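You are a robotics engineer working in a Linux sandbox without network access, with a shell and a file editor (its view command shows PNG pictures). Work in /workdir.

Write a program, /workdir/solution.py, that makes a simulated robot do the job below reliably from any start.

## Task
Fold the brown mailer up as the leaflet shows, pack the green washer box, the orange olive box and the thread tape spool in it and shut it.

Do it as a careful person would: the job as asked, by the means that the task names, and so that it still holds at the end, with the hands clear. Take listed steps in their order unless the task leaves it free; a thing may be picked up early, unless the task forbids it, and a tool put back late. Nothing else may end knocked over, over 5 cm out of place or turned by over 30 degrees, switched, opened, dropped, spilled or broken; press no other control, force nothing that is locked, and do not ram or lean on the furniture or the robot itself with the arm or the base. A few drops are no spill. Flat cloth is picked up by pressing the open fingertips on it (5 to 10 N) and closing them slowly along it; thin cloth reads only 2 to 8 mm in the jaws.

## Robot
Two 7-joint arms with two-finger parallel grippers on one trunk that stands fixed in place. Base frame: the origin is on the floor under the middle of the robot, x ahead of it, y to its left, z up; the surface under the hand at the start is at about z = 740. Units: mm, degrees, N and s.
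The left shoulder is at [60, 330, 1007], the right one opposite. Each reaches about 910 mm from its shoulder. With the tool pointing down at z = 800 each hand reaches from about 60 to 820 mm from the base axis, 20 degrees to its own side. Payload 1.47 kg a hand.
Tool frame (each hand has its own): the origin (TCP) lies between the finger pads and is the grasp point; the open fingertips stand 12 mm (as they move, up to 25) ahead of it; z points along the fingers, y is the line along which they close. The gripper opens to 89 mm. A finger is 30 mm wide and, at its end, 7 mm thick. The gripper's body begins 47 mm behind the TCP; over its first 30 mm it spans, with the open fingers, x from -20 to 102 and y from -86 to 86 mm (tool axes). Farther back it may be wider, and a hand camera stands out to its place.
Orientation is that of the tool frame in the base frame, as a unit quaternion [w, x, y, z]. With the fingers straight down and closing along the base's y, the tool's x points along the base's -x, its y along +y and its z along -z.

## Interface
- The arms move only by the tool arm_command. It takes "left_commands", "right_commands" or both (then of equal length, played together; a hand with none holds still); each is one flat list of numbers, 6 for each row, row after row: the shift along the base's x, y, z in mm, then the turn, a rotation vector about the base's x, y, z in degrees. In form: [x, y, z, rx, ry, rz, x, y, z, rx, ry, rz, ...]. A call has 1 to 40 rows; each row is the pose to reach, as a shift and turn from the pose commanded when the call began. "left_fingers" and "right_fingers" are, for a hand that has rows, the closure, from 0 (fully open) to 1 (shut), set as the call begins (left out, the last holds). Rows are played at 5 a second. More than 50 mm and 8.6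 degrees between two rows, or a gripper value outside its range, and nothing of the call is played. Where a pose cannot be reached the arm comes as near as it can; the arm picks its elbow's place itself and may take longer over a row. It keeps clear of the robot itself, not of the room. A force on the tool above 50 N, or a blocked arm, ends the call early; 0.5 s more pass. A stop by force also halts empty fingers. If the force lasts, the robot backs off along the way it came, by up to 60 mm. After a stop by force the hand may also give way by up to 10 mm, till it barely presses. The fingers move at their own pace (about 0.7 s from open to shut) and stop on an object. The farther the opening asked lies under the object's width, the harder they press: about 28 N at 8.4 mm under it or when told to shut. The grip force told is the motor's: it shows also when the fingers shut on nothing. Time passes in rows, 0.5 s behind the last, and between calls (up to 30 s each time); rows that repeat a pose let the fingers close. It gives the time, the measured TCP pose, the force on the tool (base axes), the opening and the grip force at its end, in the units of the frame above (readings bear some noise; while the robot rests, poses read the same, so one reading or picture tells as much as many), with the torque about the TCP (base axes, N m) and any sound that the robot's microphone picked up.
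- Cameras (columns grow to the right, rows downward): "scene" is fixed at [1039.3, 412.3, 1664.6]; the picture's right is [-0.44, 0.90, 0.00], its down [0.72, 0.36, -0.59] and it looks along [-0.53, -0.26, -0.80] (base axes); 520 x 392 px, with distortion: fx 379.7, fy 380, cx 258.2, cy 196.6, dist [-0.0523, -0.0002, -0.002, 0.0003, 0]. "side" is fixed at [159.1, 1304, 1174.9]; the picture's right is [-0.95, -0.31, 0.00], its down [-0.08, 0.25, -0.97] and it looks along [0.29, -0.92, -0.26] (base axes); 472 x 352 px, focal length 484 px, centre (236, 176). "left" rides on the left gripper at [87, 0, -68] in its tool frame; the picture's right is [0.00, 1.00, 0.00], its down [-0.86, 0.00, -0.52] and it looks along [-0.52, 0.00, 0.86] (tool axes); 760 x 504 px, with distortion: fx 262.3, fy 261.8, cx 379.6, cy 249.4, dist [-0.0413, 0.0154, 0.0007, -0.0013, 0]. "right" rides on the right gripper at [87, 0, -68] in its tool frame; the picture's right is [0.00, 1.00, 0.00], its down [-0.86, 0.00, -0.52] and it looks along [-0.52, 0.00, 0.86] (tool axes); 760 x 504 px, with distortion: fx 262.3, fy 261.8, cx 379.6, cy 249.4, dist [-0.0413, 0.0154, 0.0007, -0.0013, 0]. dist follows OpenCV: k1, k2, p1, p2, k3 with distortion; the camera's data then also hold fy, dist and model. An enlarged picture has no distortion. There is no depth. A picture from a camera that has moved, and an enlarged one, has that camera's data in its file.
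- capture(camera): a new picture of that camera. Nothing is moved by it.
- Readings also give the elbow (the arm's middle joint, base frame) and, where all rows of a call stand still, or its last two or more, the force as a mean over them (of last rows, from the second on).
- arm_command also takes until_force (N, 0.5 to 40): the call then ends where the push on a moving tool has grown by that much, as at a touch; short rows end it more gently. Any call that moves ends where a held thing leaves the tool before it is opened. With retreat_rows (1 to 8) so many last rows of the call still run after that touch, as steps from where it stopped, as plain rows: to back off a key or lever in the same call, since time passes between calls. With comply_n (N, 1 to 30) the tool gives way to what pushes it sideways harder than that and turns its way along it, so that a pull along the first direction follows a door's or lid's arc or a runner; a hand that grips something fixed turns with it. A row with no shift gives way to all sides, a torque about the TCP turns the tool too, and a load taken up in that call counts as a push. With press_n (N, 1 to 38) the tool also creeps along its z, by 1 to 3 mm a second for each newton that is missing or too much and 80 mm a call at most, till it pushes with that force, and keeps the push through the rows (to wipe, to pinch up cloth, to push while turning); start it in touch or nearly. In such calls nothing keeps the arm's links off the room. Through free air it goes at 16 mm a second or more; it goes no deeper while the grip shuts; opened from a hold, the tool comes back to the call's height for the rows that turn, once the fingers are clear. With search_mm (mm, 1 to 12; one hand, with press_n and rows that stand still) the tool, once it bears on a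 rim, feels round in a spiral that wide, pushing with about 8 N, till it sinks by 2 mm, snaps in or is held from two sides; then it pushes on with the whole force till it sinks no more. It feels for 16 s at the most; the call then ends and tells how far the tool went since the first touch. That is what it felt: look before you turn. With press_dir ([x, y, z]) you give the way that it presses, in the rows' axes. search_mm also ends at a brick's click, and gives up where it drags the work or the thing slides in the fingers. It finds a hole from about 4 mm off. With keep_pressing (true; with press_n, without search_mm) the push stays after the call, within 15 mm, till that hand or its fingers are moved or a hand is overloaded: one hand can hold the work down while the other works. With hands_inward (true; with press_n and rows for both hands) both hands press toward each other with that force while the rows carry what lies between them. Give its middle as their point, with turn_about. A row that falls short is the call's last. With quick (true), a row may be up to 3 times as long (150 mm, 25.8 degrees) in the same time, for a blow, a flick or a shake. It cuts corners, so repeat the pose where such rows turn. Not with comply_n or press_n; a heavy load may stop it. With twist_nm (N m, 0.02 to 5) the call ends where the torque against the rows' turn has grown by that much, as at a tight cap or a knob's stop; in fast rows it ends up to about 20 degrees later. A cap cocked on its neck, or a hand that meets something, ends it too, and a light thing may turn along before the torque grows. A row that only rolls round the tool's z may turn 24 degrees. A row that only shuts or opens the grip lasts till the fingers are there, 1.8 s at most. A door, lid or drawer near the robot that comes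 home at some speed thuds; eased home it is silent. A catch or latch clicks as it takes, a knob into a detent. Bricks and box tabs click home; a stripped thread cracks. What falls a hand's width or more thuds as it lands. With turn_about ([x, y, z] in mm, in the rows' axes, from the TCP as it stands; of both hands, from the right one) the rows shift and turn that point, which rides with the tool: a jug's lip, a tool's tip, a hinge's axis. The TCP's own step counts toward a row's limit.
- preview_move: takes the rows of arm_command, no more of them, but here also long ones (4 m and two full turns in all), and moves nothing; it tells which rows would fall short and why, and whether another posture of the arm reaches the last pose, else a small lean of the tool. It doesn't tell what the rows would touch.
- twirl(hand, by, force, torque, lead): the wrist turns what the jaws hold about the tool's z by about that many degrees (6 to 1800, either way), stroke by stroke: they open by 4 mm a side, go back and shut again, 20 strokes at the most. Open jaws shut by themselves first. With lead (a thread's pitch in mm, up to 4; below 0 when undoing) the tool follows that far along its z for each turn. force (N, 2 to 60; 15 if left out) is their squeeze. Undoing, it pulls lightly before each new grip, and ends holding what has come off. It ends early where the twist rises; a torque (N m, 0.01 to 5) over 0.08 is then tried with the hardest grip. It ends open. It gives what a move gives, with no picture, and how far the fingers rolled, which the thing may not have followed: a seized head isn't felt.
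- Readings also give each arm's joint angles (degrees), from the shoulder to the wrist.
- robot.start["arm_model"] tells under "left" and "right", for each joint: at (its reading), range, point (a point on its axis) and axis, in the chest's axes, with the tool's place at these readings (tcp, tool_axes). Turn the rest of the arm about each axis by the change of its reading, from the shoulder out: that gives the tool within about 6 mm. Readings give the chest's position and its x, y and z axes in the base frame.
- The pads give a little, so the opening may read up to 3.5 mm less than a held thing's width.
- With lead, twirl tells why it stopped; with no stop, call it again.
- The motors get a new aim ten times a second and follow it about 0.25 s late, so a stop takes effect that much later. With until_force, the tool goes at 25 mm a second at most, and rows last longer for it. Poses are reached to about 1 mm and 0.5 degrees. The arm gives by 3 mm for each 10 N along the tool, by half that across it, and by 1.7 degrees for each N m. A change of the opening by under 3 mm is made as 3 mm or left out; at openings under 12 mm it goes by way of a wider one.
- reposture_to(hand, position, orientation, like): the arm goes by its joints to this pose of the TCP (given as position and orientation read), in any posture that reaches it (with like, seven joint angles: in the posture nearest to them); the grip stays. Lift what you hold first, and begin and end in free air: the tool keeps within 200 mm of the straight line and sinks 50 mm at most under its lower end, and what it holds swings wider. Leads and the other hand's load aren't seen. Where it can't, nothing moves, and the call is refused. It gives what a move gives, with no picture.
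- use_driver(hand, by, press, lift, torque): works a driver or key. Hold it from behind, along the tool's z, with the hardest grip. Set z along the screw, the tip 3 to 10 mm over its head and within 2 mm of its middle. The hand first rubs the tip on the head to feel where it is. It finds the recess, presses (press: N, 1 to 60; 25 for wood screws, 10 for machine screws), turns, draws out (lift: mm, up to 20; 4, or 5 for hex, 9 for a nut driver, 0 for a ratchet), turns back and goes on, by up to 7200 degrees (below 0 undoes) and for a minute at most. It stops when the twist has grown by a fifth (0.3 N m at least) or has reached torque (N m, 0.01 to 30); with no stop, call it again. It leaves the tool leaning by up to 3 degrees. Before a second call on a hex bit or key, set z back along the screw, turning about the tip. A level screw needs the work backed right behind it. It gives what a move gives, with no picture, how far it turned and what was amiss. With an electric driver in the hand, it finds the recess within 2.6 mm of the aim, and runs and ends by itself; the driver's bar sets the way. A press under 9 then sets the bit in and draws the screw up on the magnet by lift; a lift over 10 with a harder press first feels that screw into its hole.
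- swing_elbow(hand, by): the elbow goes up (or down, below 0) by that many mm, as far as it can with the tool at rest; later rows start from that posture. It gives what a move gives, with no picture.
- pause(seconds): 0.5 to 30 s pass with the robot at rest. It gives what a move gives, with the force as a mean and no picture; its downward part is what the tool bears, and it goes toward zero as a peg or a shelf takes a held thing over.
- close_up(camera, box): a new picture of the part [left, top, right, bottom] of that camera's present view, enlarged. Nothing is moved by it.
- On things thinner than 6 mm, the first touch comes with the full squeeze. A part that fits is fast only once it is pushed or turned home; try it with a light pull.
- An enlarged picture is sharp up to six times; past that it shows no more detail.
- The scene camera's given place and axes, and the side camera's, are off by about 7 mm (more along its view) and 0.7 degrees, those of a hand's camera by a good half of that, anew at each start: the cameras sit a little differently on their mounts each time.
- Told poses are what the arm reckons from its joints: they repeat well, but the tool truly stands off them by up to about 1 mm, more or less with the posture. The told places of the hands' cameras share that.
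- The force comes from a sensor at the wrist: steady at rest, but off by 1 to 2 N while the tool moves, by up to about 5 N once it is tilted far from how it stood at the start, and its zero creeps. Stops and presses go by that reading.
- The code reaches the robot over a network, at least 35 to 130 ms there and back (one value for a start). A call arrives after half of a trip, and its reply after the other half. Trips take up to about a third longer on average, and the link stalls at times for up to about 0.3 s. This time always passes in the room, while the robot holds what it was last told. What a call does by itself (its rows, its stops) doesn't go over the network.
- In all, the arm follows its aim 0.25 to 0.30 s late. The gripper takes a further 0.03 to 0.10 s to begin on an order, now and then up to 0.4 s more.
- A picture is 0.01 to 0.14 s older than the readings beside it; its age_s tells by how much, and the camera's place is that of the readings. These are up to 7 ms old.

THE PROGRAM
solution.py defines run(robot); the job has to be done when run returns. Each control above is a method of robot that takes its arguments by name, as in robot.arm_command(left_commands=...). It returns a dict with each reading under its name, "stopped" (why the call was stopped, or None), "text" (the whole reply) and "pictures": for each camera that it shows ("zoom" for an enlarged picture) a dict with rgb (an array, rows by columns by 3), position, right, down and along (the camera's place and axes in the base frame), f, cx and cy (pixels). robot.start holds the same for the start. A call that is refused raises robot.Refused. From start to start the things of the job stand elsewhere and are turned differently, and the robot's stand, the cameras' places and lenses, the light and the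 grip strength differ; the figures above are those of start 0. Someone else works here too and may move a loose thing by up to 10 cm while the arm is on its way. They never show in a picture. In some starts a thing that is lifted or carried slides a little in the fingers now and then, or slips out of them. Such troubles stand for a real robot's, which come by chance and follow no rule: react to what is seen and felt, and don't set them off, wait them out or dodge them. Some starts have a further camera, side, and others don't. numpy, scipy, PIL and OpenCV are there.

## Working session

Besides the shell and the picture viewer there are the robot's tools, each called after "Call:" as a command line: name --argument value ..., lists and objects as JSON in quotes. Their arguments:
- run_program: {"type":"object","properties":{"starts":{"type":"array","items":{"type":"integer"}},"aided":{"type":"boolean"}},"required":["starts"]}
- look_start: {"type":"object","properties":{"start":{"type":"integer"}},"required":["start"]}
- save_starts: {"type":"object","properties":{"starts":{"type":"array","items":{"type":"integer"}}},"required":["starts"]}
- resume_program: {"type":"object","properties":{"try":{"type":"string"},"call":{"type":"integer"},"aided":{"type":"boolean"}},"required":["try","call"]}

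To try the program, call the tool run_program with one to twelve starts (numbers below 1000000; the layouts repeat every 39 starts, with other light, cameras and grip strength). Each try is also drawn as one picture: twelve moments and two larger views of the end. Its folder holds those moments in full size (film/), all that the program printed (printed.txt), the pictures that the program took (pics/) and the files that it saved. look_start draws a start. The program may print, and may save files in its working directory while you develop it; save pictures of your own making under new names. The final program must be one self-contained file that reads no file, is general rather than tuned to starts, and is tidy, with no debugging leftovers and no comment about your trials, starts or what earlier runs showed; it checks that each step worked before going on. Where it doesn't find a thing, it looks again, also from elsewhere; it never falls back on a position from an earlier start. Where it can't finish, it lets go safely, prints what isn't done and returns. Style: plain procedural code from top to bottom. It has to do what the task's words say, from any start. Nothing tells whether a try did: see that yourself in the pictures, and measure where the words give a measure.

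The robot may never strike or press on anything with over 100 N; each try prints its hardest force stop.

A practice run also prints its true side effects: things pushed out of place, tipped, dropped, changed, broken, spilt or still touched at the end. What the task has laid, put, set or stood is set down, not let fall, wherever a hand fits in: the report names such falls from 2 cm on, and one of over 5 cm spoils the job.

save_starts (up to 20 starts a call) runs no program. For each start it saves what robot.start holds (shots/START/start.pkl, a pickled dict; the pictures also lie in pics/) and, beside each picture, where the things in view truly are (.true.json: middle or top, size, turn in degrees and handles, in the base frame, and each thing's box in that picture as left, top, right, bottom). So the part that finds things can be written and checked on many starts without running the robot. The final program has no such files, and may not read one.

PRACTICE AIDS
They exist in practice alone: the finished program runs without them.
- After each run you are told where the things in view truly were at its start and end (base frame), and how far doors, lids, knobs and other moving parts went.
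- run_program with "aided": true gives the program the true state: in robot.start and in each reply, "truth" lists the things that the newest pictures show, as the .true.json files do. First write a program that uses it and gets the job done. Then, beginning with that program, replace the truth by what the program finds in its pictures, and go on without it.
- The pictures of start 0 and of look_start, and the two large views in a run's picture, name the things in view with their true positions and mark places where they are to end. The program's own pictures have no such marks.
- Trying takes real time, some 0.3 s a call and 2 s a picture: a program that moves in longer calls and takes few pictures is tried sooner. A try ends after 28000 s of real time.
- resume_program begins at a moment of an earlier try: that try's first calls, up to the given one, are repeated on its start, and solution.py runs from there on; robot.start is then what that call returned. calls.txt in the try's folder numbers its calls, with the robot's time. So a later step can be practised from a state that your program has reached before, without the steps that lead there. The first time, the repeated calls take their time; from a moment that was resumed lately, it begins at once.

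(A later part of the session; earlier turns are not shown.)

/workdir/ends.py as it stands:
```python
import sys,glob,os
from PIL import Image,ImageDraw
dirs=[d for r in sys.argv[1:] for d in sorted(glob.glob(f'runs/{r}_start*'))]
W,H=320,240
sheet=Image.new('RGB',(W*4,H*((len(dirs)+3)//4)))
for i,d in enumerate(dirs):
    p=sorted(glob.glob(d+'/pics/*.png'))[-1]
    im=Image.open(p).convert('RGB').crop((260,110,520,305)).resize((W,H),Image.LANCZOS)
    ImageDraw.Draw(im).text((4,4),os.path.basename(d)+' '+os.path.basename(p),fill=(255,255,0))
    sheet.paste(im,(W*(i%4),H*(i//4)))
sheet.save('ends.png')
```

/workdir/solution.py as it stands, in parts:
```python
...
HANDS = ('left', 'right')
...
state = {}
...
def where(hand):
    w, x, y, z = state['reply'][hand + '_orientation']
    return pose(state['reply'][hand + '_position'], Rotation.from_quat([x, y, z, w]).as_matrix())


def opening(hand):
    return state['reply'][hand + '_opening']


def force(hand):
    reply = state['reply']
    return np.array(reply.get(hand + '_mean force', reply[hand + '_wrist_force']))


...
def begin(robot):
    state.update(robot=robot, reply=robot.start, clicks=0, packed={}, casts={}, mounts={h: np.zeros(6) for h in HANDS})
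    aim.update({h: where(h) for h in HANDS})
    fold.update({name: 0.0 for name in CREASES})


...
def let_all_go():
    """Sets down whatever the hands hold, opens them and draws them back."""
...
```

View /workdir/ends.png

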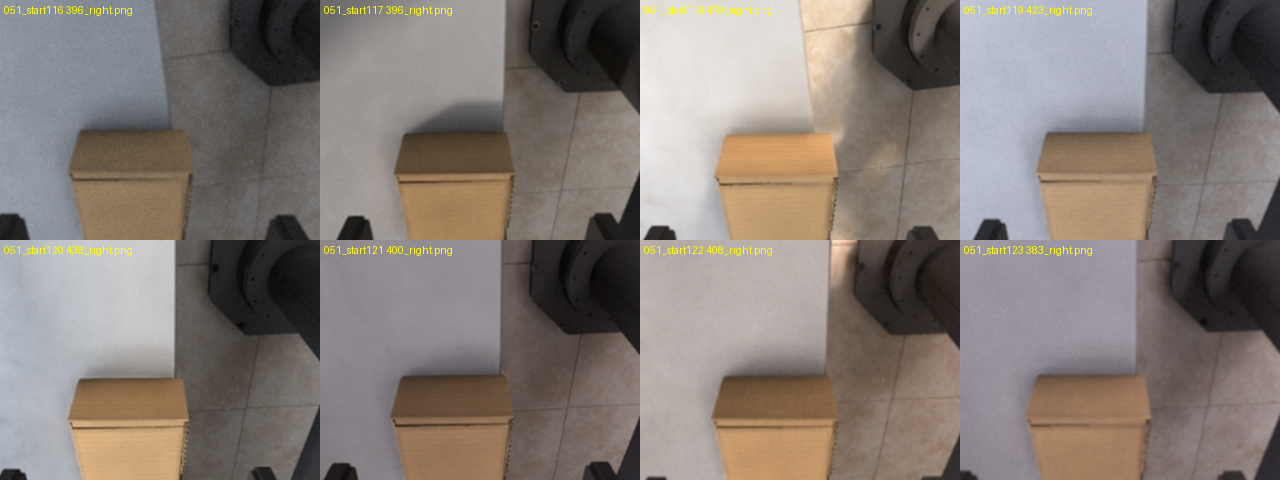

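Call:
run_program --starts '[124,125,126,127,128,129,130,131]'

```text
start 124: the program ran to its end; ended at 711 s after 349 calls; force stops 0; side effects: none; picture: runs/052_start124/film.png
truly, at the start (base frame, mm): brown mailer middle [558.0, 92.0, 741.0], turned -106.0 degrees; green washer box middle [809.0, 293.0, 748.0], turned 95.0 degrees; brown mailer inside top [562.0, 91.0, 743.0], turned -106.0 degrees; orange olive box middle [702.0, 380.0, 748.0], turned -108.0 degrees; thread tape spool middle [635.0, -369.0, 748.0], turned 66.0 degrees; brown mailer right inner wall middle [502.0, -104.0, 741.0], turned to 0.0 degrees (shut 90.0, open 0.0); brown mailer right wall top middle [512.0, -68.0, 741.0], turned to 0.0 degrees (shut 90.0, open 0.0); brown mailer left front ear middle [503.0, 227.0, 741.0], turned to -0.0 degrees (shut 90.0, open 0.0); brown mailer right outer wall middle [523.0, -31.0, 741.0], turned to -0.0 degrees (shut 90.0, open 0.0); brown mailer right front ear middle [440.0, 6.0, 741.0], turned to -0.0 degrees (shut 90.0, open 0.0); brown mailer left outer wall middle [593.0, 215.0, 741.0], turned to -0.0 degrees (shut 90.0, open 0.0); brown mailer left wall top middle [603.0, 251.0, 741.0], turned to 0.0 degrees (shut 90.0, open 0.0); brown mailer front wall middle [470.0, 117.0, 741.0], turned to 0.0 degrees (shut 90.0, open 0.0); brown mailer left inner wall middle [613.0, 287.0, 741.0], turned to 0.0 degrees (shut 90.0, open 0.0); brown mailer right back ear middle [612.0, -43.0, 741.0], turned to 0.0 degrees (shut 90.0, open 0.0); brown mailer left back ear middle [675.0, 178.0, 741.0], turned to 0.0 degrees (shut 90.0, open 0.0)
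truly, at the end (base frame, mm): brown mailer middle [486.0, -43.0, 741.0], turned -98.0 degrees; green washer box middle [516.0, -57.0, 751.0], turned -98.0 degrees; brown mailer inside top [490.0, -44.0, 743.0], turned -98.0 degrees; orange olive box middle [477.0, 4.0, 751.0], turned 173.0 degrees; thread tape spool middle [467.0, -61.0, 751.0], turned 152.0 degrees; brown mailer left wall top middle [499.0, 46.0, 811.0], turned to 88.8 degrees (shut 90.0, open 0.0); brown mailer left outer wall middle [499.0, 50.0, 776.0], turned to 89.6 degrees (shut 90.0, open 0.0); brown mailer left lid wing middle [499.0, 38.0, 783.0], turned to 89.2 degrees (shut 90.0, open 0.0); brown mailer left front ear middle [467.0, 51.0, 775.0], turned to 89.5 degrees (shut 90.0, open 0.0); brown mailer left inner wall middle [498.0, 42.0, 777.0], turned to 90.6 degrees (shut 90.0, open 0.0); brown mailer right wall top middle [473.0, -132.0, 811.0], turned to 88.6 degrees (shut 90.0, open 0.0); brown mailer left back ear middle [529.0, 42.0, 774.0], turned to 89.5 degrees (shut 90.0, open 0.0); brown mailer right lid wing middle [475.0, -124.0, 783.0], turned to 90.1 degrees (shut 90.0, open 0.0); brown mailer right outer wall middle [473.0, -136.0, 776.0], turned to 89.6 degrees (shut 90.0, open 0.0); brown mailer right front ear middle [442.0, -128.0, 775.0], turned to 89.5 degrees (shut 90.0, open 0.0); brown mailer right inner wall middle [474.0, -128.0, 777.0], turned to 90.8 degrees (shut 90.0, open 0.0)
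truly, parts that move: brown mailer right inner wall turns from 90 (shut) to 0 (open) degrees: 0 at the start, 0 to 109.4 on the way, 90.8 at the end; brown mailer right wall top turns from 90 (shut) to 0 (open) degrees: 0 at the start, 0 to 99.5 on the way, 88.6 at the end; brown mailer left front ear turns from 90 (shut) to 0 (open) degrees: -0 at the start, -1.5 to 155.1 on the way, 89.5 at the end; brown mailer right outer wall turns from 90 (shut) to 0 (open) degrees: -0 at the start, -0 to 90.4 on the way, 89.6 at the end; brown mailer right front ear turns from 90 (shut) to 0 (open) degrees: -0 at the start, -1.5 to 155.9 on the way, 89.5 at the end; brown mailer left outer wall turns from 90 (shut) to 0 (open) degrees: -0 at the start, -0 to 90.4 on the way, 89.6 at the end; brown mailer left wall top turns from 90 (shut) to 0 (open) degrees: 0 at the start, 0 to 99.4 on the way, 88.8 at the end; brown mailer front wall turns from 90 (shut) to 0 (open) degrees: 0 at the start, -0.6 to 136.4 on the way, 89.2 at the end
The mailer is folded, packed and shut.

start 125: the program ran to its end; ended at 659 s after 335 calls; force stops 0; side effects: none; picture: runs/052_start125/film.png
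truly, at the start (base frame, mm): brown mailer middle [489.0, 69.0, 741.0], turned -85.0 degrees; green washer box middle [615.0, 315.0, 748.0], turned -24.0 degrees; brown mailer inside top [493.0, 69.0, 743.0], turned -85.0 degrees; orange olive box middle [511.0, 406.0, 748.0], turned -56.0 degrees; thread tape spool middle [578.0, -208.0, 748.0], turned -56.0 degrees; brown mailer right wall top middle [504.0, -96.0, 741.0], turned to 0.0 degrees (shut 90.0, open 0.0); brown mailer right front ear middle [410.0, -54.0, 741.0], turned to -0.0 degrees (shut 90.0, open 0.0); brown mailer right outer wall middle [501.0, -58.0, 741.0], turned to -0.0 degrees (shut 90.0, open 0.0); brown mailer right inner wall middle [507.0, -133.0, 741.0], turned to 0.0 degrees (shut 90.0, open 0.0); brown mailer right back ear middle [589.0, -37.0, 741.0], turned to 0.0 degrees (shut 90.0, open 0.0); brown mailer front wall middle [398.0, 61.0, 741.0], turned to 0.0 degrees (shut 90.0, open 0.0); brown mailer left front ear middle [389.0, 175.0, 741.0], turned to -0.0 degrees (shut 90.0, open 0.0); brown mailer left wall top middle [474.0, 234.0, 741.0], turned to 0.0 degrees (shut 90.0, open 0.0); brown mailer left inner wall middle [470.0, 271.0, 741.0], turned to 0.0 degrees (shut 90.0, open 0.0); brown mailer left outer wall middle [477.0, 196.0, 741.0], turned to -0.0 degrees (shut 90.0, open 0.0); brown mailer back wall middle [580.0, 77.0, 741.0], turned to -0.0 degrees (shut 90.0, open 0.0)
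truly, at the end (base frame, mm): brown mailer middle [414.0, -1.0, 741.0], turned -90.0 degrees; green washer box middle [448.0, -11.0, 751.0], turned -89.0 degrees; brown mailer inside top [418.0, -1.0, 743.0], turned -90.0 degrees; orange olive box middle [400.0, 44.0, 751.0], turned 179.0 degrees; thread tape spool middle [400.0, -23.0, 751.0], turned 32.0 degrees; brown mailer left wall top middle [414.0, 90.0, 811.0], turned to 89.6 degrees (shut 90.0, open 0.0); brown mailer left outer wall middle [414.0, 93.0, 776.0], turned to 89.6 degrees (shut 90.0, open 0.0); brown mailer left lid wing middle [415.0, 82.0, 784.0], turned to 89.2 degrees (shut 90.0, open 0.0); brown mailer left front ear middle [382.0, 89.0, 775.0], turned to 89.5 degrees (shut 90.0, open 0.0); brown mailer left inner wall middle [414.0, 86.0, 777.0], turned to 89.8 degrees (shut 90.0, open 0.0); brown mailer right wall top middle [415.0, -91.0, 811.0], turned to 89.6 degrees (shut 90.0, open 0.0); brown mailer left back ear middle [444.0, 90.0, 774.0], turned to 89.5 degrees (shut 90.0, open 0.0); brown mailer right lid wing middle [416.0, -83.0, 784.0], turned to 89.8 degrees (shut 90.0, open 0.0); brown mailer right outer wall middle [415.0, -94.0, 776.0], turned to 89.6 degrees (shut 90.0, open 0.0); brown mailer right front ear middle [383.0, -91.0, 775.0], turned to 89.5 degrees (shut 90.0, open 0.0); brown mailer right inner wall middle [415.0, -87.0, 777.0], turned to 89.8 degrees (shut 90.0, open 0.0)
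truly, parts that move: brown mailer right wall top turns from 90 (shut) to 0 (open) degrees: 0 at the start, 0 to 99.3 on the way, 89.6 at the end; brown mailer right front ear turns from 90 (shut) to 0 (open) degrees: -0 at the start, -1.7 to 156.6 on the way, 89.5 at the end; brown mailer right outer wall turns from 90 (shut) to 0 (open) degrees: -0 at the start, -0.2 to 90.4 on the way, 89.6 at the end; brown mailer right inner wall turns from 90 (shut) to 0 (open) degrees: 0 at the start, 0 to 104.9 on the way, 89.8 at the end; brown mailer right back ear turns from 90 (shut) to 0 (open) degrees: 0 at the start, -1 to 145.2 on the way, 89.5 at the end; brown mailer front wall turns from 90 (shut) to 0 (open) degrees: 0 at the start, -0.1 to 136.4 on the way, 89.3 at the end; brown mailer left front ear turns from 90 (shut) to 0 (open) degrees: -0 at the start, -1.7 to 155.7 on the way, 89.5 at the end; brown mailer left wall top turns from 90 (shut) to 0 (open) degrees: 0 at the start, 0 to 99.5 on the way, 89.6 at the end
The mailer is folded, packed and shut.

start 126: the program ran to its end; ended at 665 s after 339 calls; force stops 0; side effects: none; picture: runs/052_start126/film.png
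truly, at the start (base frame, mm): brown mailer middle [480.0, 69.0, 741.0], turned -88.0 degrees; green washer box middle [571.0, 431.0, 748.0], turned -81.0 degrees; brown mailer inside top [484.0, 69.0, 743.0], turned -88.0 degrees; orange olive box middle [678.0, 301.0, 748.0], turned 98.0 degrees; thread tape spool middle [603.0, -138.0, 748.0], turned -133.0 degrees; brown mailer right outer wall middle [485.0, -59.0, 741.0], turned to -0.0 degrees (shut 90.0, open 0.0); brown mailer right wall top middle [486.0, -97.0, 741.0], turned to 0.0 degrees (shut 90.0, open 0.0); brown mailer right front ear middle [395.0, -50.0, 741.0], turned to -0.0 degrees (shut 90.0, open 0.0); brown mailer right inner wall middle [488.0, -134.0, 741.0], turned to 0.0 degrees (shut 90.0, open 0.0); brown mailer right back ear middle [574.0, -43.0, 741.0], turned to 0.0 degrees (shut 90.0, open 0.0); brown mailer front wall middle [390.0, 65.0, 741.0], turned to 0.0 degrees (shut 90.0, open 0.0); brown mailer back wall middle [571.0, 72.0, 741.0], turned to -0.0 degrees (shut 90.0, open 0.0); brown mailer left inner wall middle [473.0, 272.0, 741.0], turned to 0.0 degrees (shut 90.0, open 0.0); brown mailer right lid wing middle [664.0, -32.0, 741.0], turned to 0.0 degrees (shut 90.0, open 0.0); brown mailer left wall top middle [474.0, 234.0, 741.0], turned to 0.0 degrees (shut 90.0, open 0.0); brown mailer lid middle [661.0, 75.0, 741.0], turned to -0.0 degrees (shut 90.0, open 0.0)
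truly, at the end (base frame, mm): brown mailer middle [415.0, -1.0, 741.0], turned -90.0 degrees; green washer box middle [446.0, -10.0, 751.0], turned 90.0 degrees; brown mailer inside top [419.0, -1.0, 743.0], turned -90.0 degrees; orange olive box middle [402.0, 45.0, 751.0], turned 2.0 degrees; thread tape spool middle [400.0, -22.0, 751.0], turned -51.0 degrees; brown mailer left wall top middle [415.0, 89.0, 811.0], turned to 89.5 degrees (shut 90.0, open 0.0); brown mailer left outer wall middle [415.0, 93.0, 776.0], turned to 89.6 degrees (shut 90.0, open 0.0); brown mailer left lid wing middle [416.0, 81.0, 783.0], turned to 89.9 degrees (shut 90.0, open 0.0); brown mailer left front ear middle [383.0, 89.0, 775.0], turned to 89.5 degrees (shut 90.0, open 0.0); brown mailer left inner wall middle [415.0, 86.0, 777.0], turned to 89.9 degrees (shut 90.0, open 0.0); brown mailer right wall top middle [415.0, -91.0, 810.0], turned to 90.6 degrees (shut 90.0, open 0.0); brown mailer left back ear middle [446.0, 89.0, 774.0], turned to 89.5 degrees (shut 90.0, open 0.0); brown mailer right outer wall middle [415.0, -94.0, 776.0], turned to 89.6 degrees (shut 90.0, open 0.0); brown mailer right lid wing middle [416.0, -82.0, 783.0], turned to 90.6 degrees (shut 90.0, open 0.0); brown mailer right front ear middle [383.0, -91.0, 775.0], turned to 89.5 degrees (shut 90.0, open 0.0); brown mailer right inner wall middle [415.0, -87.0, 776.0], turned to 88.8 degrees (shut 90.0, open 0.0)
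truly, parts that move: brown mailer right outer wall turns from 90 (shut) to 0 (open) degrees: -0 at the start, -0 to 90.4 on the way, 89.6 at the end; brown mailer right wall top turns from 90 (shut) to 0 (open) degrees: 0 at the start, 0 to 99.5 on the way, 90.6 at the end; brown mailer right front ear turns from 90 (shut) to 0 (open) degrees: -0 at the start, -1.9 to 158.9 on the way, 89.5 at the end; brown mailer right inner wall turns from 90 (shut) to 0 (open) degrees: 0 at the start, 0 to 108.5 on the way, 88.8 at the end; brown mailer right back ear turns from 90 (shut) to 0 (open) degrees: 0 at the start, -1.2 to 147.6 on the way, 89.5 at the end; brown mailer front wall turns from 90 (shut) to 0 (open) degrees: 0 at the start, -0.5 to 136.8 on the way, 89.3 at the end; brown mailer back wall turns from 90 (shut) to 0 (open) degrees: -0 at the start, -0 to 116.6 on the way, 91 at the end; brown mailer left inner wall turns from 90 (shut) to 0 (open) degrees: 0 at the start, 0 to 106.2 on the way, 89.9 at the end
The mailer is folded, packed and shut.

start 127: the program ran to its end; ended at 724 s after 385 calls; force stops 0; side effects: none; picture: runs/052_start127/film.png
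truly, at the start (base frame, mm): brown mailer middle [453.0, 20.0, 741.0], turned -97.0 degrees; green washer box middle [405.0, 371.0, 748.0], turned -17.0 degrees; brown mailer inside top [457.0, 20.0, 743.0], turned -97.0 degrees; orange olive box middle [647.0, 237.0, 748.0], turned -110.0 degrees; thread tape spool middle [420.0, -300.0, 748.0], turned -117.0 degrees; brown mailer right wall top middle [434.0, -144.0, 741.0], turned to 0.0 degrees (shut 90.0, open 0.0); brown mailer right inner wall middle [429.0, -181.0, 741.0], turned to 0.0 degrees (shut 90.0, open 0.0); brown mailer right outer wall middle [438.0, -107.0, 741.0], turned to -0.0 degrees (shut 90.0, open 0.0); brown mailer right back ear middle [528.0, -104.0, 741.0], turned to 0.0 degrees (shut 90.0, open 0.0); brown mailer right front ear middle [350.0, -83.0, 741.0], turned to -0.0 degrees (shut 90.0, open 0.0); brown mailer right lid wing middle [619.0, -108.0, 741.0], turned to 0.0 degrees (shut 90.0, open 0.0); brown mailer back wall middle [543.0, 10.0, 741.0], turned to -0.0 degrees (shut 90.0, open 0.0); brown mailer front wall middle [363.0, 31.0, 741.0], turned to 0.0 degrees (shut 90.0, open 0.0); brown mailer left inner wall middle [477.0, 222.0, 741.0], turned to 0.0 degrees (shut 90.0, open 0.0); brown mailer left front ear middle [377.0, 145.0, 741.0], turned to -0.0 degrees (shut 90.0, open 0.0); brown mailer left wall top middle [472.0, 185.0, 741.0], turned to 0.0 degrees (shut 90.0, open 0.0)
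truly, at the end (base frame, mm): brown mailer middle [413.0, 0.0, 741.0], turned -90.0 degrees; green washer box middle [445.0, -8.0, 751.0], turned -90.0 degrees; brown mailer inside top [417.0, 0.0, 743.0], turned -90.0 degrees; orange olive box middle [400.0, 48.0, 751.0], turned 178.0 degrees; thread tape spool middle [396.0, -20.0, 751.0], turned -32.0 degrees; brown mailer left wall top middle [413.0, 90.0, 811.0], turned to 89.5 degrees (shut 90.0, open 0.0); brown mailer left outer wall middle [413.0, 94.0, 776.0], turned to 89.6 degrees (shut 90.0, open 0.0); brown mailer left lid wing middle [414.0, 83.0, 784.0], turned to 89.2 degrees (shut 90.0, open 0.0); brown mailer right wall top middle [413.0, -90.0, 811.0], turned to 89.0 degrees (shut 90.0, open 0.0); brown mailer left front ear middle [381.0, 90.0, 775.0], turned to 89.5 degrees (shut 90.0, open 0.0); brown mailer left inner wall middle [413.0, 87.0, 777.0], turned to 89.9 degrees (shut 90.0, open 0.0); brown mailer left back ear middle [444.0, 90.0, 774.0], turned to 89.5 degrees (shut 90.0, open 0.0); brown mailer right lid wing middle [414.0, -81.0, 784.0], turned to 90.8 degrees (shut 90.0, open 0.0); brown mailer right outer wall middle [413.0, -93.0, 776.0], turned to 89.6 degrees (shut 90.0, open 0.0); brown mailer right inner wall middle [413.0, -86.0, 777.0], turned to 90.4 degrees (shut 90.0, open 0.0); brown mailer right front ear middle [381.0, -90.0, 775.0], turned to 89.5 degrees (shut 90.0, open 0.0)
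truly, parts that move: brown mailer right wall top turns from 90 (shut) to 0 (open) degrees: 0 at the start, 0 to 99.5 on the way, 89 at the end; brown mailer right inner wall turns from 90 (shut) to 0 (open) degrees: 0 at the start, 0 to 109.8 on the way, 90.4 at the end; brown mailer right outer wall turns from 90 (shut) to 0 (open) degrees: -0 at the start, -0 to 90.4 on the way, 89.6 at the end; brown mailer right back ear turns from 90 (shut) to 0 (open) degrees: 0 at the start, -1.2 to 149.2 on the way, 89.5 at the end; brown mailer right front ear turns from 90 (shut) to 0 (open) degrees: -0 at the start, -1.9 to 157.4 on the way, 89.5 at the end; brown mailer right lid wing turns from 90 (shut) to 0 (open) degrees: 0 at the start, 0 to 166.6 on the way, 90.8 at the end; brown mailer back wall turns from 90 (shut) to 0 (open) degrees: -0 at the start, -0 to 117 on the way, 91.1 at the end; brown mailer front wall turns from 90 (shut) to 0 (open) degrees: 0 at the start, 0 to 136.7 on the way, 89.2 at the end
The mailer is folded, packed and shut.

start 128: the program ran to its end; ended at 668 s after 336 calls; force stops 0; side effects: none; picture: runs/052_start128/film.png
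truly, at the start (base frame, mm): brown mailer middle [589.0, 102.0, 741.0], turned -63.0 degrees; green washer box middle [510.0, 393.0, 748.0], turned 43.0 degrees; brown mailer inside top [592.0, 104.0, 743.0], turned -63.0 degrees; orange olive box middle [714.0, 420.0, 748.0], turned -170.0 degrees; thread tape spool middle [566.0, -215.0, 748.0], turned 134.0 degrees; brown mailer left inner wall middle [496.0, 283.0, 741.0], turned to 0.0 degrees (shut 90.0, open 0.0); brown mailer left wall top middle [513.0, 250.0, 741.0], turned to 0.0 degrees (shut 90.0, open 0.0); brown mailer left outer wall middle [530.0, 216.0, 741.0], turned to -0.0 degrees (shut 90.0, open 0.0); brown mailer right front ear middle [562.0, -41.0, 741.0], turned to -0.0 degrees (shut 90.0, open 0.0); brown mailer front wall middle [508.0, 61.0, 741.0], turned to 0.0 degrees (shut 90.0, open 0.0); brown mailer left front ear middle [456.0, 164.0, 741.0], turned to -0.0 degrees (shut 90.0, open 0.0); brown mailer left back ear middle [616.0, 246.0, 741.0], turned to 0.0 degrees (shut 90.0, open 0.0); brown mailer left lid wing middle [700.0, 280.0, 741.0], turned to 0.0 degrees (shut 90.0, open 0.0); brown mailer right outer wall middle [647.0, -12.0, 741.0], turned to -0.0 degrees (shut 90.0, open 0.0); brown mailer right wall top middle [664.0, -45.0, 741.0], turned to 0.0 degrees (shut 90.0, open 0.0); brown mailer right inner wall middle [681.0, -78.0, 741.0], turned to 0.0 degrees (shut 90.0, open 0.0)
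truly, at the end (base frame, mm): brown mailer middle [487.0, -45.0, 741.0], turned -99.0 degrees; green washer box middle [515.0, -59.0, 751.0], turned -98.0 degrees; brown mailer inside top [491.0, -45.0, 743.0], turned -99.0 degrees; orange olive box middle [479.0, 2.0, 751.0], turned -9.0 degrees; thread tape spool middle [468.0, -63.0, 751.0], turned -149.0 degrees; brown mailer left wall top middle [500.0, 44.0, 811.0], turned to 88.4 degrees (shut 90.0, open 0.0); brown mailer left outer wall middle [501.0, 48.0, 776.0], turned to 89.6 degrees (shut 90.0, open 0.0); brown mailer left lid wing middle [500.0, 36.0, 784.0], turned to 89.8 degrees (shut 90.0, open 0.0); brown mailer left front ear middle [469.0, 49.0, 775.0], turned to 89.5 degrees (shut 90.0, open 0.0); brown mailer left inner wall middle [500.0, 41.0, 777.0], turned to 91.0 degrees (shut 90.0, open 0.0); brown mailer right wall top middle [473.0, -134.0, 811.0], turned to 88.5 degrees (shut 90.0, open 0.0); brown mailer left back ear middle [531.0, 40.0, 774.0], turned to 89.5 degrees (shut 90.0, open 0.0); brown mailer right lid wing middle [475.0, -126.0, 784.0], turned to 90.6 degrees (shut 90.0, open 0.0); brown mailer right outer wall middle [473.0, -137.0, 776.0], turned to 89.6 degrees (shut 90.0, open 0.0); brown mailer right front ear middle [442.0, -129.0, 775.0], turned to 89.5 degrees (shut 90.0, open 0.0); brown mailer right inner wall middle [474.0, -130.0, 777.0], turned to 90.9 degrees (shut 90.0, open 0.0)
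truly, parts that move: brown mailer left inner wall turns from 90 (shut) to 0 (open) degrees: 0 at the start, 0 to 109.1 on the way, 91 at the end; brown mailer left wall top turns from 90 (shut) to 0 (open) degrees: 0 at the start, 0 to 99.5 on the way, 88.4 at the end; brown mailer left outer wall turns from 90 (shut) to 0 (open) degrees: -0 at the start, -0 to 90.4 on the way, 89.6 at the end; brown mailer right front ear turns from 90 (shut) to 0 (open) degrees: -0 at the start, -1.4 to 154.2 on the way, 89.5 at the end; brown mailer front wall turns from 90 (shut) to 0 (open) degrees: 0 at the start, -0.8 to 135.7 on the way, 89.2 at the end; brown mailer left front ear turns from 90 (shut) to 0 (open) degrees: -0 at the start, -1.4 to 156 on the way, 89.5 at the end; brown mailer left back ear turns from 90 (shut) to 0 (open) degrees: 0 at the start, -4.4 to 145.2 on the way, 89.5 at the end; brown mailer left lid wing turns from 90 (shut) to 0 (open) degrees: 0 at the start, -0.1 to 165.5 on the way, 89.8 at the end
The mailer is folded, packed and shut.

start 129: the program ran to its end; ended at 774 s after 390 calls; force stops 0; side effects: none; picture: runs/052_start129/film.png
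truly, at the start (base frame, mm): brown mailer middle [640.0, -28.0, 741.0], turned 121.0 degrees; green washer box middle [444.0, 304.0, 748.0], turned 111.0 degrees; brown mailer inside top [637.0, -30.0, 743.0], turned 121.0 degrees; orange olive box middle [662.0, 274.0, 748.0], turned -108.0 degrees; thread tape spool middle [502.0, -292.0, 748.0], turned 83.0 degrees; brown mailer left back ear middle [621.0, -172.0, 741.0], turned to 0.0 degrees (shut 90.0, open 0.0); brown mailer left lid wing middle [540.0, -212.0, 741.0], turned to 0.0 degrees (shut 90.0, open 0.0); brown mailer left outer wall middle [705.0, -138.0, 741.0], turned to -0.0 degrees (shut 90.0, open 0.0); brown mailer left wall top middle [724.0, -170.0, 741.0], turned to 0.0 degrees (shut 90.0, open 0.0); brown mailer left inner wall middle [743.0, -202.0, 741.0], turned to 0.0 degrees (shut 90.0, open 0.0); brown mailer back wall middle [562.0, -74.0, 741.0], turned to -0.0 degrees (shut 90.0, open 0.0); brown mailer lid middle [485.0, -119.0, 741.0], turned to -0.0 degrees (shut 90.0, open 0.0); brown mailer right inner wall middle [537.0, 147.0, 741.0], turned to 0.0 degrees (shut 90.0, open 0.0); brown mailer left front ear middle [776.0, -81.0, 741.0], turned to -0.0 degrees (shut 90.0, open 0.0); brown mailer tuck flap middle [411.0, -163.0, 741.0], turned to -0.0 degrees (shut 90.0, open 0.0); brown mailer right wall top middle [556.0, 115.0, 741.0], turned to 0.0 degrees (shut 90.0, open 0.0)
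truly, at the end (base frame, mm): brown mailer middle [438.0, -14.0, 741.0], turned -92.0 degrees; green washer box middle [470.0, -26.0, 751.0], turned -92.0 degrees; brown mailer inside top [442.0, -14.0, 743.0], turned -92.0 degrees; orange olive box middle [425.0, 31.0, 751.0], turned 177.0 degrees; thread tape spool middle [420.0, -36.0, 751.0], turned 168.0 degrees; brown mailer left wall top middle [441.0, 76.0, 811.0], turned to 88.4 degrees (shut 90.0, open 0.0); brown mailer left outer wall middle [441.0, 79.0, 776.0], turned to 89.6 degrees (shut 90.0, open 0.0); brown mailer left lid wing middle [442.0, 67.0, 784.0], turned to 90.6 degrees (shut 90.0, open 0.0); brown mailer left front ear middle [410.0, 77.0, 775.0], turned to 89.5 degrees (shut 90.0, open 0.0); brown mailer left inner wall middle [441.0, 72.0, 777.0], turned to 91.0 degrees (shut 90.0, open 0.0); brown mailer right wall top middle [434.0, -104.0, 811.0], turned to 89.2 degrees (shut 90.0, open 0.0); brown mailer left back ear middle [472.0, 75.0, 774.0], turned to 89.5 degrees (shut 90.0, open 0.0); brown mailer right lid wing middle [436.0, -95.0, 783.0], turned to 91.8 degrees (shut 90.0, open 0.0); brown mailer right outer wall middle [434.0, -108.0, 776.0], turned to 89.6 degrees (shut 90.0, open 0.0); brown mailer right front ear middle [402.0, -103.0, 775.0], turned to 89.5 degrees (shut 90.0, open 0.0); brown mailer right inner wall middle [434.0, -101.0, 777.0], turned to 90.2 degrees (shut 90.0, open 0.0)
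truly, parts that move: brown mailer left back ear turns from 90 (shut) to 0 (open) degrees: 0 at the start, -4.9 to 147.4 on the way, 89.5 at the end; brown mailer left lid wing turns from 90 (shut) to 0 (open) degrees: 0 at the start, 0 to 168.2 on the way, 90.6 at the end; brown mailer left outer wall turns from 90 (shut) to 0 (open) degrees: -0 at the start, -0 to 90.4 on the way, 89.6 at the end; brown mailer left wall top turns from 90 (shut) to 0 (open) degrees: 0 at the start, 0 to 99.4 on the way, 88.4 at the end; brown mailer left inner wall turns from 90 (shut) to 0 (open) degrees: 0 at the start, 0 to 110.2 on the way, 91 at the end; brown mailer back wall turns from 90 (shut) to 0 (open) degrees: -0 at the start, -0.1 to 116.3 on the way, 91 at the end; brown mailer lid turns from 90 (shut) to 0 (open) degrees: -0 at the start, -16.2 to 90.5 on the way, 90.5 at the end; brown mailer right inner wall turns from 90 (shut) to 0 (open) degrees: 0 at the start, 0 to 106.4 on the way, 90.2 at the end
The mailer is folded, packed and shut.

start 130: the program ran to its end; ended at 702 s after 360 calls; force stops 0; side effects: none; picture: runs/052_start130/film.png
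truly, at the start (base frame, mm): brown mailer middle [546.0, -107.0, 741.0], turned -98.0 degrees; green washer box middle [506.0, 193.0, 748.0], turned 143.0 degrees; brown mailer inside top [550.0, -107.0, 743.0], turned -98.0 degrees; orange olive box middle [581.0, 385.0, 748.0], turned -18.0 degrees; thread tape spool middle [639.0, -365.0, 748.0], turned -156.0 degrees; brown mailer right front ear middle [441.0, -209.0, 741.0], turned to -0.0 degrees (shut 90.0, open 0.0); brown mailer front wall middle [456.0, -94.0, 741.0], turned to 0.0 degrees (shut 90.0, open 0.0); brown mailer right outer wall middle [528.0, -234.0, 741.0], turned to -0.0 degrees (shut 90.0, open 0.0); brown mailer right wall top middle [523.0, -271.0, 741.0], turned to 0.0 degrees (shut 90.0, open 0.0); brown mailer right inner wall middle [518.0, -308.0, 741.0], turned to 0.0 degrees (shut 90.0, open 0.0); brown mailer right back ear middle [619.0, -233.0, 741.0], turned to 0.0 degrees (shut 90.0, open 0.0); brown mailer left front ear middle [473.0, 19.0, 741.0], turned to -0.0 degrees (shut 90.0, open 0.0); brown mailer back wall middle [636.0, -119.0, 741.0], turned to -0.0 degrees (shut 90.0, open 0.0); brown mailer left outer wall middle [563.0, 20.0, 741.0], turned to -0.0 degrees (shut 90.0, open 0.0); brown mailer left inner wall middle [573.0, 95.0, 741.0], turned to 0.0 degrees (shut 90.0, open 0.0); brown mailer left wall top middle [568.0, 58.0, 741.0], turned to 0.0 degrees (shut 90.0, open 0.0)
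truly, at the end (base frame, mm): brown mailer middle [437.0, -13.0, 741.0], turned -92.0 degrees; green washer box middle [470.0, -25.0, 751.0], turned 88.0 degrees; brown mailer inside top [441.0, -13.0, 743.0], turned -92.0 degrees; orange olive box middle [424.0, 32.0, 751.0], turned 178.0 degrees; thread tape spool middle [419.0, -33.0, 751.0], turned -65.0 degrees; brown mailer left wall top middle [440.0, 77.0, 811.0], turned to 89.0 degrees (shut 90.0, open 0.0); brown mailer left outer wall middle [440.0, 80.0, 776.0], turned to 89.6 degrees (shut 90.0, open 0.0); brown mailer left lid wing middle [441.0, 69.0, 783.0], turned to 90.7 degrees (shut 90.0, open 0.0); brown mailer left front ear middle [409.0, 78.0, 775.0], turned to 89.5 degrees (shut 90.0, open 0.0); brown mailer left inner wall middle [440.0, 73.0, 777.0], turned to 90.4 degrees (shut 90.0, open 0.0); brown mailer right wall top middle [433.0, -103.0, 811.0], turned to 89.1 degrees (shut 90.0, open 0.0); brown mailer left back ear middle [471.0, 76.0, 774.0], turned to 89.5 degrees (shut 90.0, open 0.0); brown mailer right lid wing middle [434.0, -95.0, 783.0], turned to 90.0 degrees (shut 90.0, open 0.0); brown mailer right outer wall middle [433.0, -106.0, 776.0], turned to 89.6 degrees (shut 90.0, open 0.0); brown mailer right front ear middle [401.0, -102.0, 775.0], turned to 89.5 degrees (shut 90.0, open 0.0); brown mailer right inner wall middle [433.0, -99.0, 777.0], turned to 90.3 degrees (shut 90.0, open 0.0)
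truly, parts that move: brown mailer right front ear turns from 90 (shut) to 0 (open) degrees: -0 at the start, -1.4 to 155.6 on the way, 89.5 at the end; brown mailer front wall turns from 90 (shut) to 0 (open) degrees: 0 at the start, -0.7 to 135.9 on the way, 89.2 at the end; brown mailer right outer wall turns from 90 (shut) to 0 (open) degrees: -0 at the start, -0 to 90.4 on the way, 89.6 at the end; brown mailer right wall top turns from 90 (shut) to 0 (open) degrees: 0 at the start, 0 to 99.4 on the way, 89.1 at the end; brown mailer right inner wall turns from 90 (shut) to 0 (open) degrees: 0 at the start, 0 to 108.4 on the way, 90.3 at the end; brown mailer right back ear turns from 90 (shut) to 0 (open) degrees: 0 at the start, -1.3 to 146.4 on the way, 89.5 at the end; brown mailer left front ear turns from 90 (shut) to 0 (open) degrees: -0 at the start, -1.4 to 152.9 on the way, 89.5 at the end; brown mailer back wall turns from 90 (shut) to 0 (open) degrees: -0 at the start, -0 to 116.4 on the way, 91.1 at the end
The mailer is folded, packed and shut.

start 131: the program ran to its end; ended at 738 s after 375 calls; force stops 0; side effects: none; picture: runs/052_start131/film.png
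truly, at the start (base frame, mm): brown mailer middle [555.0, -43.0, 741.0], turned -109.0 degrees; green washer box middle [510.0, 220.0, 748.0], turned 59.0 degrees; brown mailer inside top [559.0, -44.0, 743.0], turned -109.0 degrees; orange olive box middle [762.0, 121.0, 748.0], turned 136.0 degrees; thread tape spool middle [663.0, -297.0, 748.0], turned -171.0 degrees; brown mailer left front ear middle [507.0, 95.0, 741.0], turned to -0.0 degrees (shut 90.0, open 0.0); brown mailer left inner wall middle [621.0, 149.0, 741.0], turned to 0.0 degrees (shut 90.0, open 0.0); brown mailer left wall top middle [609.0, 114.0, 741.0], turned to 0.0 degrees (shut 90.0, open 0.0); brown mailer left outer wall middle [596.0, 78.0, 741.0], turned to -0.0 degrees (shut 90.0, open 0.0); brown mailer right inner wall middle [489.0, -235.0, 741.0], turned to 0.0 degrees (shut 90.0, open 0.0); brown mailer right wall top middle [501.0, -200.0, 741.0], turned to 0.0 degrees (shut 90.0, open 0.0); brown mailer right front ear middle [433.0, -123.0, 741.0], turned to -0.0 degrees (shut 90.0, open 0.0); brown mailer right outer wall middle [514.0, -164.0, 741.0], turned to -0.0 degrees (shut 90.0, open 0.0); brown mailer front wall middle [469.0, -14.0, 741.0], turned to 0.0 degrees (shut 90.0, open 0.0); brown mailer left back ear middle [677.0, 37.0, 741.0], turned to 0.0 degrees (shut 90.0, open 0.0); brown mailer right back ear middle [603.0, -181.0, 741.0], turned to 0.0 degrees (shut 90.0, open 0.0)
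truly, at the end (base frame, mm): brown mailer middle [486.0, -44.0, 741.0], turned -98.0 degrees; green washer box middle [514.0, -60.0, 751.0], turned -97.0 degrees; brown mailer inside top [490.0, -45.0, 743.0], turned -98.0 degrees; orange olive box middle [480.0, 2.0, 751.0], turned -7.0 degrees; thread tape spool middle [467.0, -65.0, 751.0], turned -91.0 degrees; brown mailer left wall top middle [499.0, 45.0, 811.0], turned to 89.3 degrees (shut 90.0, open 0.0); brown mailer left outer wall middle [500.0, 49.0, 776.0], turned to 89.6 degrees (shut 90.0, open 0.0); brown mailer left lid wing middle [499.0, 37.0, 784.0], turned to 90.6 degrees (shut 90.0, open 0.0); brown mailer left inner wall middle [499.0, 41.0, 777.0], turned to 90.1 degrees (shut 90.0, open 0.0); brown mailer left front ear middle [468.0, 50.0, 775.0], turned to 89.5 degrees (shut 90.0, open 0.0); brown mailer right wall top middle [474.0, -133.0, 811.0], turned to 88.9 degrees (shut 90.0, open 0.0); brown mailer left back ear middle [530.0, 41.0, 774.0], turned to 89.5 degrees (shut 90.0, open 0.0); brown mailer right lid wing middle [476.0, -125.0, 784.0], turned to 91.1 degrees (shut 90.0, open 0.0); brown mailer right outer wall middle [473.0, -137.0, 776.0], turned to 89.6 degrees (shut 90.0, open 0.0); brown mailer right front ear middle [442.0, -129.0, 775.0], turned to 89.5 degrees (shut 90.0, open 0.0); brown mailer right inner wall middle [474.0, -130.0, 777.0], turned to 90.5 degrees (shut 90.0, open 0.0)
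truly, parts that move: brown mailer left front ear turns from 90 (shut) to 0 (open) degrees: -0 at the start, -1.4 to 156.1 on the way, 89.5 at the end; brown mailer left inner wall turns from 90 (shut) to 0 (open) degrees: 0 at the start, 0 to 107 on the way, 90.1 at the end; brown mailer left wall top turns from 90 (shut) to 0 (open) degrees: 0 at the start, 0 to 99.5 on the way, 89.3 at the end; brown mailer left outer wall turns from 90 (shut) to 0 (open) degrees: -0 at the start, -0 to 90.4 on the way, 89.6 at the end; brown mailer right inner wall turns from 90 (shut) to 0 (open) degrees: 0 at the start, 0 to 110.3 on the way, 90.5 at the end; brown mailer right wall top turns from 90 (shut) to 0 (open) degrees: 0 at the start, 0 to 99.5 on the way, 88.9 at the end; brown mailer right front ear turns from 90 (shut) to 0 (open) degrees: -0 at the start, -1.4 to 156.6 on the way, 89.5 at the end; brown mailer right outer wall turns from 90 (shut) to 0 (open) degrees: -0 at the start, -0 to 90.4 on the way, 89.6 at the end
The mailer is folded, packed and shut.
```

```bash
cd /workdir && python3 ends.py 052; awk '{printf "%s:%s:%s ", $1,$2,substr($4,1,3)}' runs/052_start125/calls.txt | fold -w 200 | sed -n 1,28p | cut -c1-200 | sed -n '3,6p;14,18p'
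```

```text
.9:arm 36:64.1:arm 37:65.3:rep 38:66.8:rep 39:68.8:arm 40:68.8:cap 41:69.0:cap 42:71.3:rep 43:73.2:rep 44:74.6:arm 45:74.7:cap 46:74.8:cap 47:79.0:rep 48:80.7:arm 49:81.7:arm 50:82.9:arm 51:84.5:arm 5
2:86.1:arm 53:87.3:arm 54:88.6:arm 55:89.8:arm 56:90.8:arm 57:93.2:rep 58:94.8:arm 59:94.8:cap 60:97.0:arm 61:99.0:arm 62:102.0:arm 63:104.9:arm 64:106.7:arm 65:109.3:arm 66:111.7:arm 67:113.2:arm 68:
114.1:arm 69:116.5:arm 70:120.1:arm 71:121.6:arm 72:124.6:arm 73:129.0:arm 74:131.6:rep 75:133.2:arm 76:133.3:cap 77:136.0:rep 78:137.8:arm 79:139.4:arm 80:141.2:arm 81:145.4:arm 82:147.9:arm 83:150.3
:arm 84:154.1:arm 85:155.9:arm 86:158.4:arm 87:159.6:arm 88:161.4:arm 89:163.2:arm 90:164.9:rep 91:166.8:arm 92:166.8:cap 93:167.2:cap 94:171.8:rep 95:173.3:arm 96:173.4:cap 97:175.5:arm 98:177.4:arm 
99:393.9:arm 200:394.9:arm 201:399.8:rep 202:401.4:arm 203:401.5:cap 204:402.9:arm 205:404.5:arm 206:406.3:arm 207:407.5:arm 208:409.6:arm 209:409.7:cap 210:412.5:arm 211:417.1:arm 212:418.4:arm 213:4
19.6:arm 214:421.1:arm 215:422.5:arm 216:423.3:rep 217:424.8:arm 218:427.1:rep 219:428.6:arm 220:428.7:cap 221:430.3:arm 222:431.9:arm 223:433.7:arm 224:434.9:arm 225:438.6:arm 226:438.7:cap 227:441.4
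:arm 228:445.9:arm 229:446.9:arm 230:448.1:arm 231:449.7:arm 232:451.3:arm 233:452.4:arm 234:457.7:rep 235:459.3:arm 236:463.8:rep 237:465.4:arm 238:465.5:cap 239:467.5:arm 240:469.1:arm 241:470.9:arm
 242:472.1:arm 243:476.0:arm 244:476.1:cap 245:478.7:arm 246:483.3:arm 247:484.3:arm 248:485.4:arm 249:487.0:arm 250:488.4:arm 251:490.0:arm 252:490.0:cap 253:492.2:rep 254:494.0:arm 255:494.0:cap 256
:497.2:arm 257:499.0:arm 258:500.0:arm 259:501.9:rep 260:503.7:arm 261:505.3:arm 262:507.3:arm 263:512.9:arm 264:515.7:arm 265:517.5:arm 266:518.7:arm 267:521.5:rep 268:523.3:arm 269:523.4:cap 270:525
```

View /workdir/ends.png

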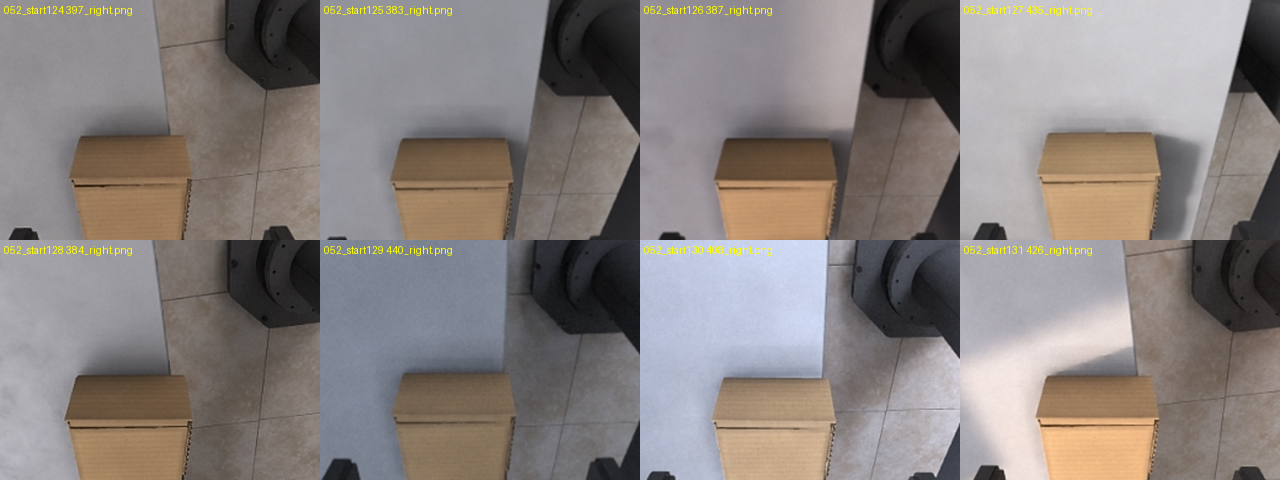

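```bash
cd /workdir && cp bak/solution_050.py solution.py && cat >> solution.py <<'EOF'


def run(robot):
    begin(robot)
    for h in HANDS: print(h, where(h)[:3,3].round(), opening(h), state['reply'][h+'_finger_force'])
    let_all_go()
    for h in HANDS: print(h, where(h)[:3,3].round(), opening(h), force(h))
EOF
```

```text
(no output)
```

Call:
resume_program --try "052_start125" --call 208

```text
start 125: the program ran to its end; ended at 425 s after 5 calls; force stops 0; side effects: none; picture: runs/053_start125/film.png
truly, at the start (base frame, mm): brown mailer middle [489.0, 69.0, 741.0], turned -85.0 degrees; green washer box middle [615.0, 315.0, 748.0], turned -24.0 degrees; brown mailer inside top [493.0, 69.0, 743.0], turned -85.0 degrees; orange olive box middle [511.0, 406.0, 748.0], turned -56.0 degrees; thread tape spool middle [578.0, -208.0, 748.0], turned -56.0 degrees; brown mailer right wall top middle [504.0, -96.0, 741.0], turned to 0.0 degrees (shut 90.0, open 0.0); brown mailer right front ear middle [410.0, -54.0, 741.0], turned to -0.0 degrees (shut 90.0, open 0.0); brown mailer right outer wall middle [501.0, -58.0, 741.0], turned to -0.0 degrees (shut 90.0, open 0.0); brown mailer right inner wall middle [507.0, -133.0, 741.0], turned to 0.0 degrees (shut 90.0, open 0.0); brown mailer right back ear middle [589.0, -37.0, 741.0], turned to 0.0 degrees (shut 90.0, open 0.0); brown mailer front wall middle [398.0, 61.0, 741.0], turned to 0.0 degrees (shut 90.0, open 0.0); brown mailer left front ear middle [389.0, 175.0, 741.0], turned to -0.0 degrees (shut 90.0, open 0.0); brown mailer left wall top middle [474.0, 234.0, 741.0], turned to 0.0 degrees (shut 90.0, open 0.0); brown mailer left inner wall middle [470.0,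 271.0, 741.0], turned to 0.0 degrees (shut 90.0, open 0.0); brown mailer left outer wall middle [477.0, 196.0, 741.0], turned to -0.0 degrees (shut 90.0, open 0.0); brown mailer back wall middle [580.0, 77.0, 741.0], turned to -0.0 degrees (shut 90.0, open 0.0)
truly, at the end (base frame, mm): brown mailer middle [417.0, -1.0, 741.0], turned -91.0 degrees; green washer box middle [406.0, 281.0, 748.0], turned -71.0 degrees; brown mailer inside top [421.0, -1.0, 743.0], turned -91.0 degrees; orange olive box middle [511.0, 406.0, 748.0], turned -56.0 degrees; thread tape spool middle [601.0, -298.0, 748.0], turned -56.0 degrees; brown mailer left wall top middle [418.0, 89.0, 811.0], turned to 90.3 degrees (shut 90.0, open 0.0); brown mailer left lid wing middle [491.0, 105.0, 863.0], turned to 1.0 degrees (shut 90.0, open 0.0); brown mailer left outer wall middle [418.0, 92.0, 776.0], turned to 89.6 degrees (shut 90.0, open 0.0); brown mailer left front ear middle [386.0, 89.0, 775.0], turned to 89.5 degrees (shut 90.0, open 0.0); brown mailer left inner wall middle [418.0, 85.0, 777.0], turned to 89.1 degrees (shut 90.0, open 0.0); brown mailer left back ear middle [450.0, 88.0, 775.0], turned to 89.5 degrees (shut 90.0, open 0.0); brown mailer right lid wing middle [489.0, -110.0, 863.0], turned to -0.2 degrees (shut 90.0, open 0.0); brown mailer tuck flap middle [515.0, -3.0, 945.0], turned to -0.0 degrees (shut 90.0, open 0.0); brown mailer front wall middle [360.0, -1.0, 776.0], turned to 89.3 degrees (shut 90.0, open 0.0); brown mailer lid middle [490.0, -2.0, 863.0], turned to -16.1 degrees (shut 90.0, open 0.0); brown mailer right wall top middle [416.0, -92.0, 811.0], turned to 90.2 degrees (shut 90.0, open 0.0)
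truly, parts that move: brown mailer right wall top turns from 90 (shut) to 0 (open) degrees: 0 at the start, 0 to 99.3 on the way, 90.2 at the end; brown mailer right front ear turns from 90 (shut) to 0 (open) degrees: -0 at the start, -1.7 to 156.6 on the way, 89.5 at the end; brown mailer right outer wall turns from 90 (shut) to 0 (open) degrees: -0 at the start, -0.2 to 90.4 on the way, 89.6 at the end; brown mailer right inner wall turns from 90 (shut) to 0 (open) degrees: 0 at the start, 0 to 104.9 on the way, 89.2 at the end; brown mailer right back ear turns from 90 (shut) to 0 (open) degrees: 0 at the start, -1 to 145.2 on the way, 89.5 at the end; brown mailer front wall turns from 90 (shut) to 0 (open) degrees: 0 at the start, -0.1 to 136.4 on the way, 89.3 at the end; brown mailer left front ear turns from 90 (shut) to 0 (open) degrees: -0 at the start, -1.7 to 155.7 on the way, 89.5 at the end; brown mailer left wall top turns from 90 (shut) to 0 (open) degrees: 0 at the start, 0 to 99.5 on the way, 90.3 at the end
left [400. 279. 805.] 62.0 27.7
right [ 398. -201.  982.] 79.6 0.0
left [383. 273. 869.] 82.0 [ 0.1 -0.1  0.6]
right [ 397. -218. 1081.] 88.8 [-0.3 -0.1 -0.2]
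```

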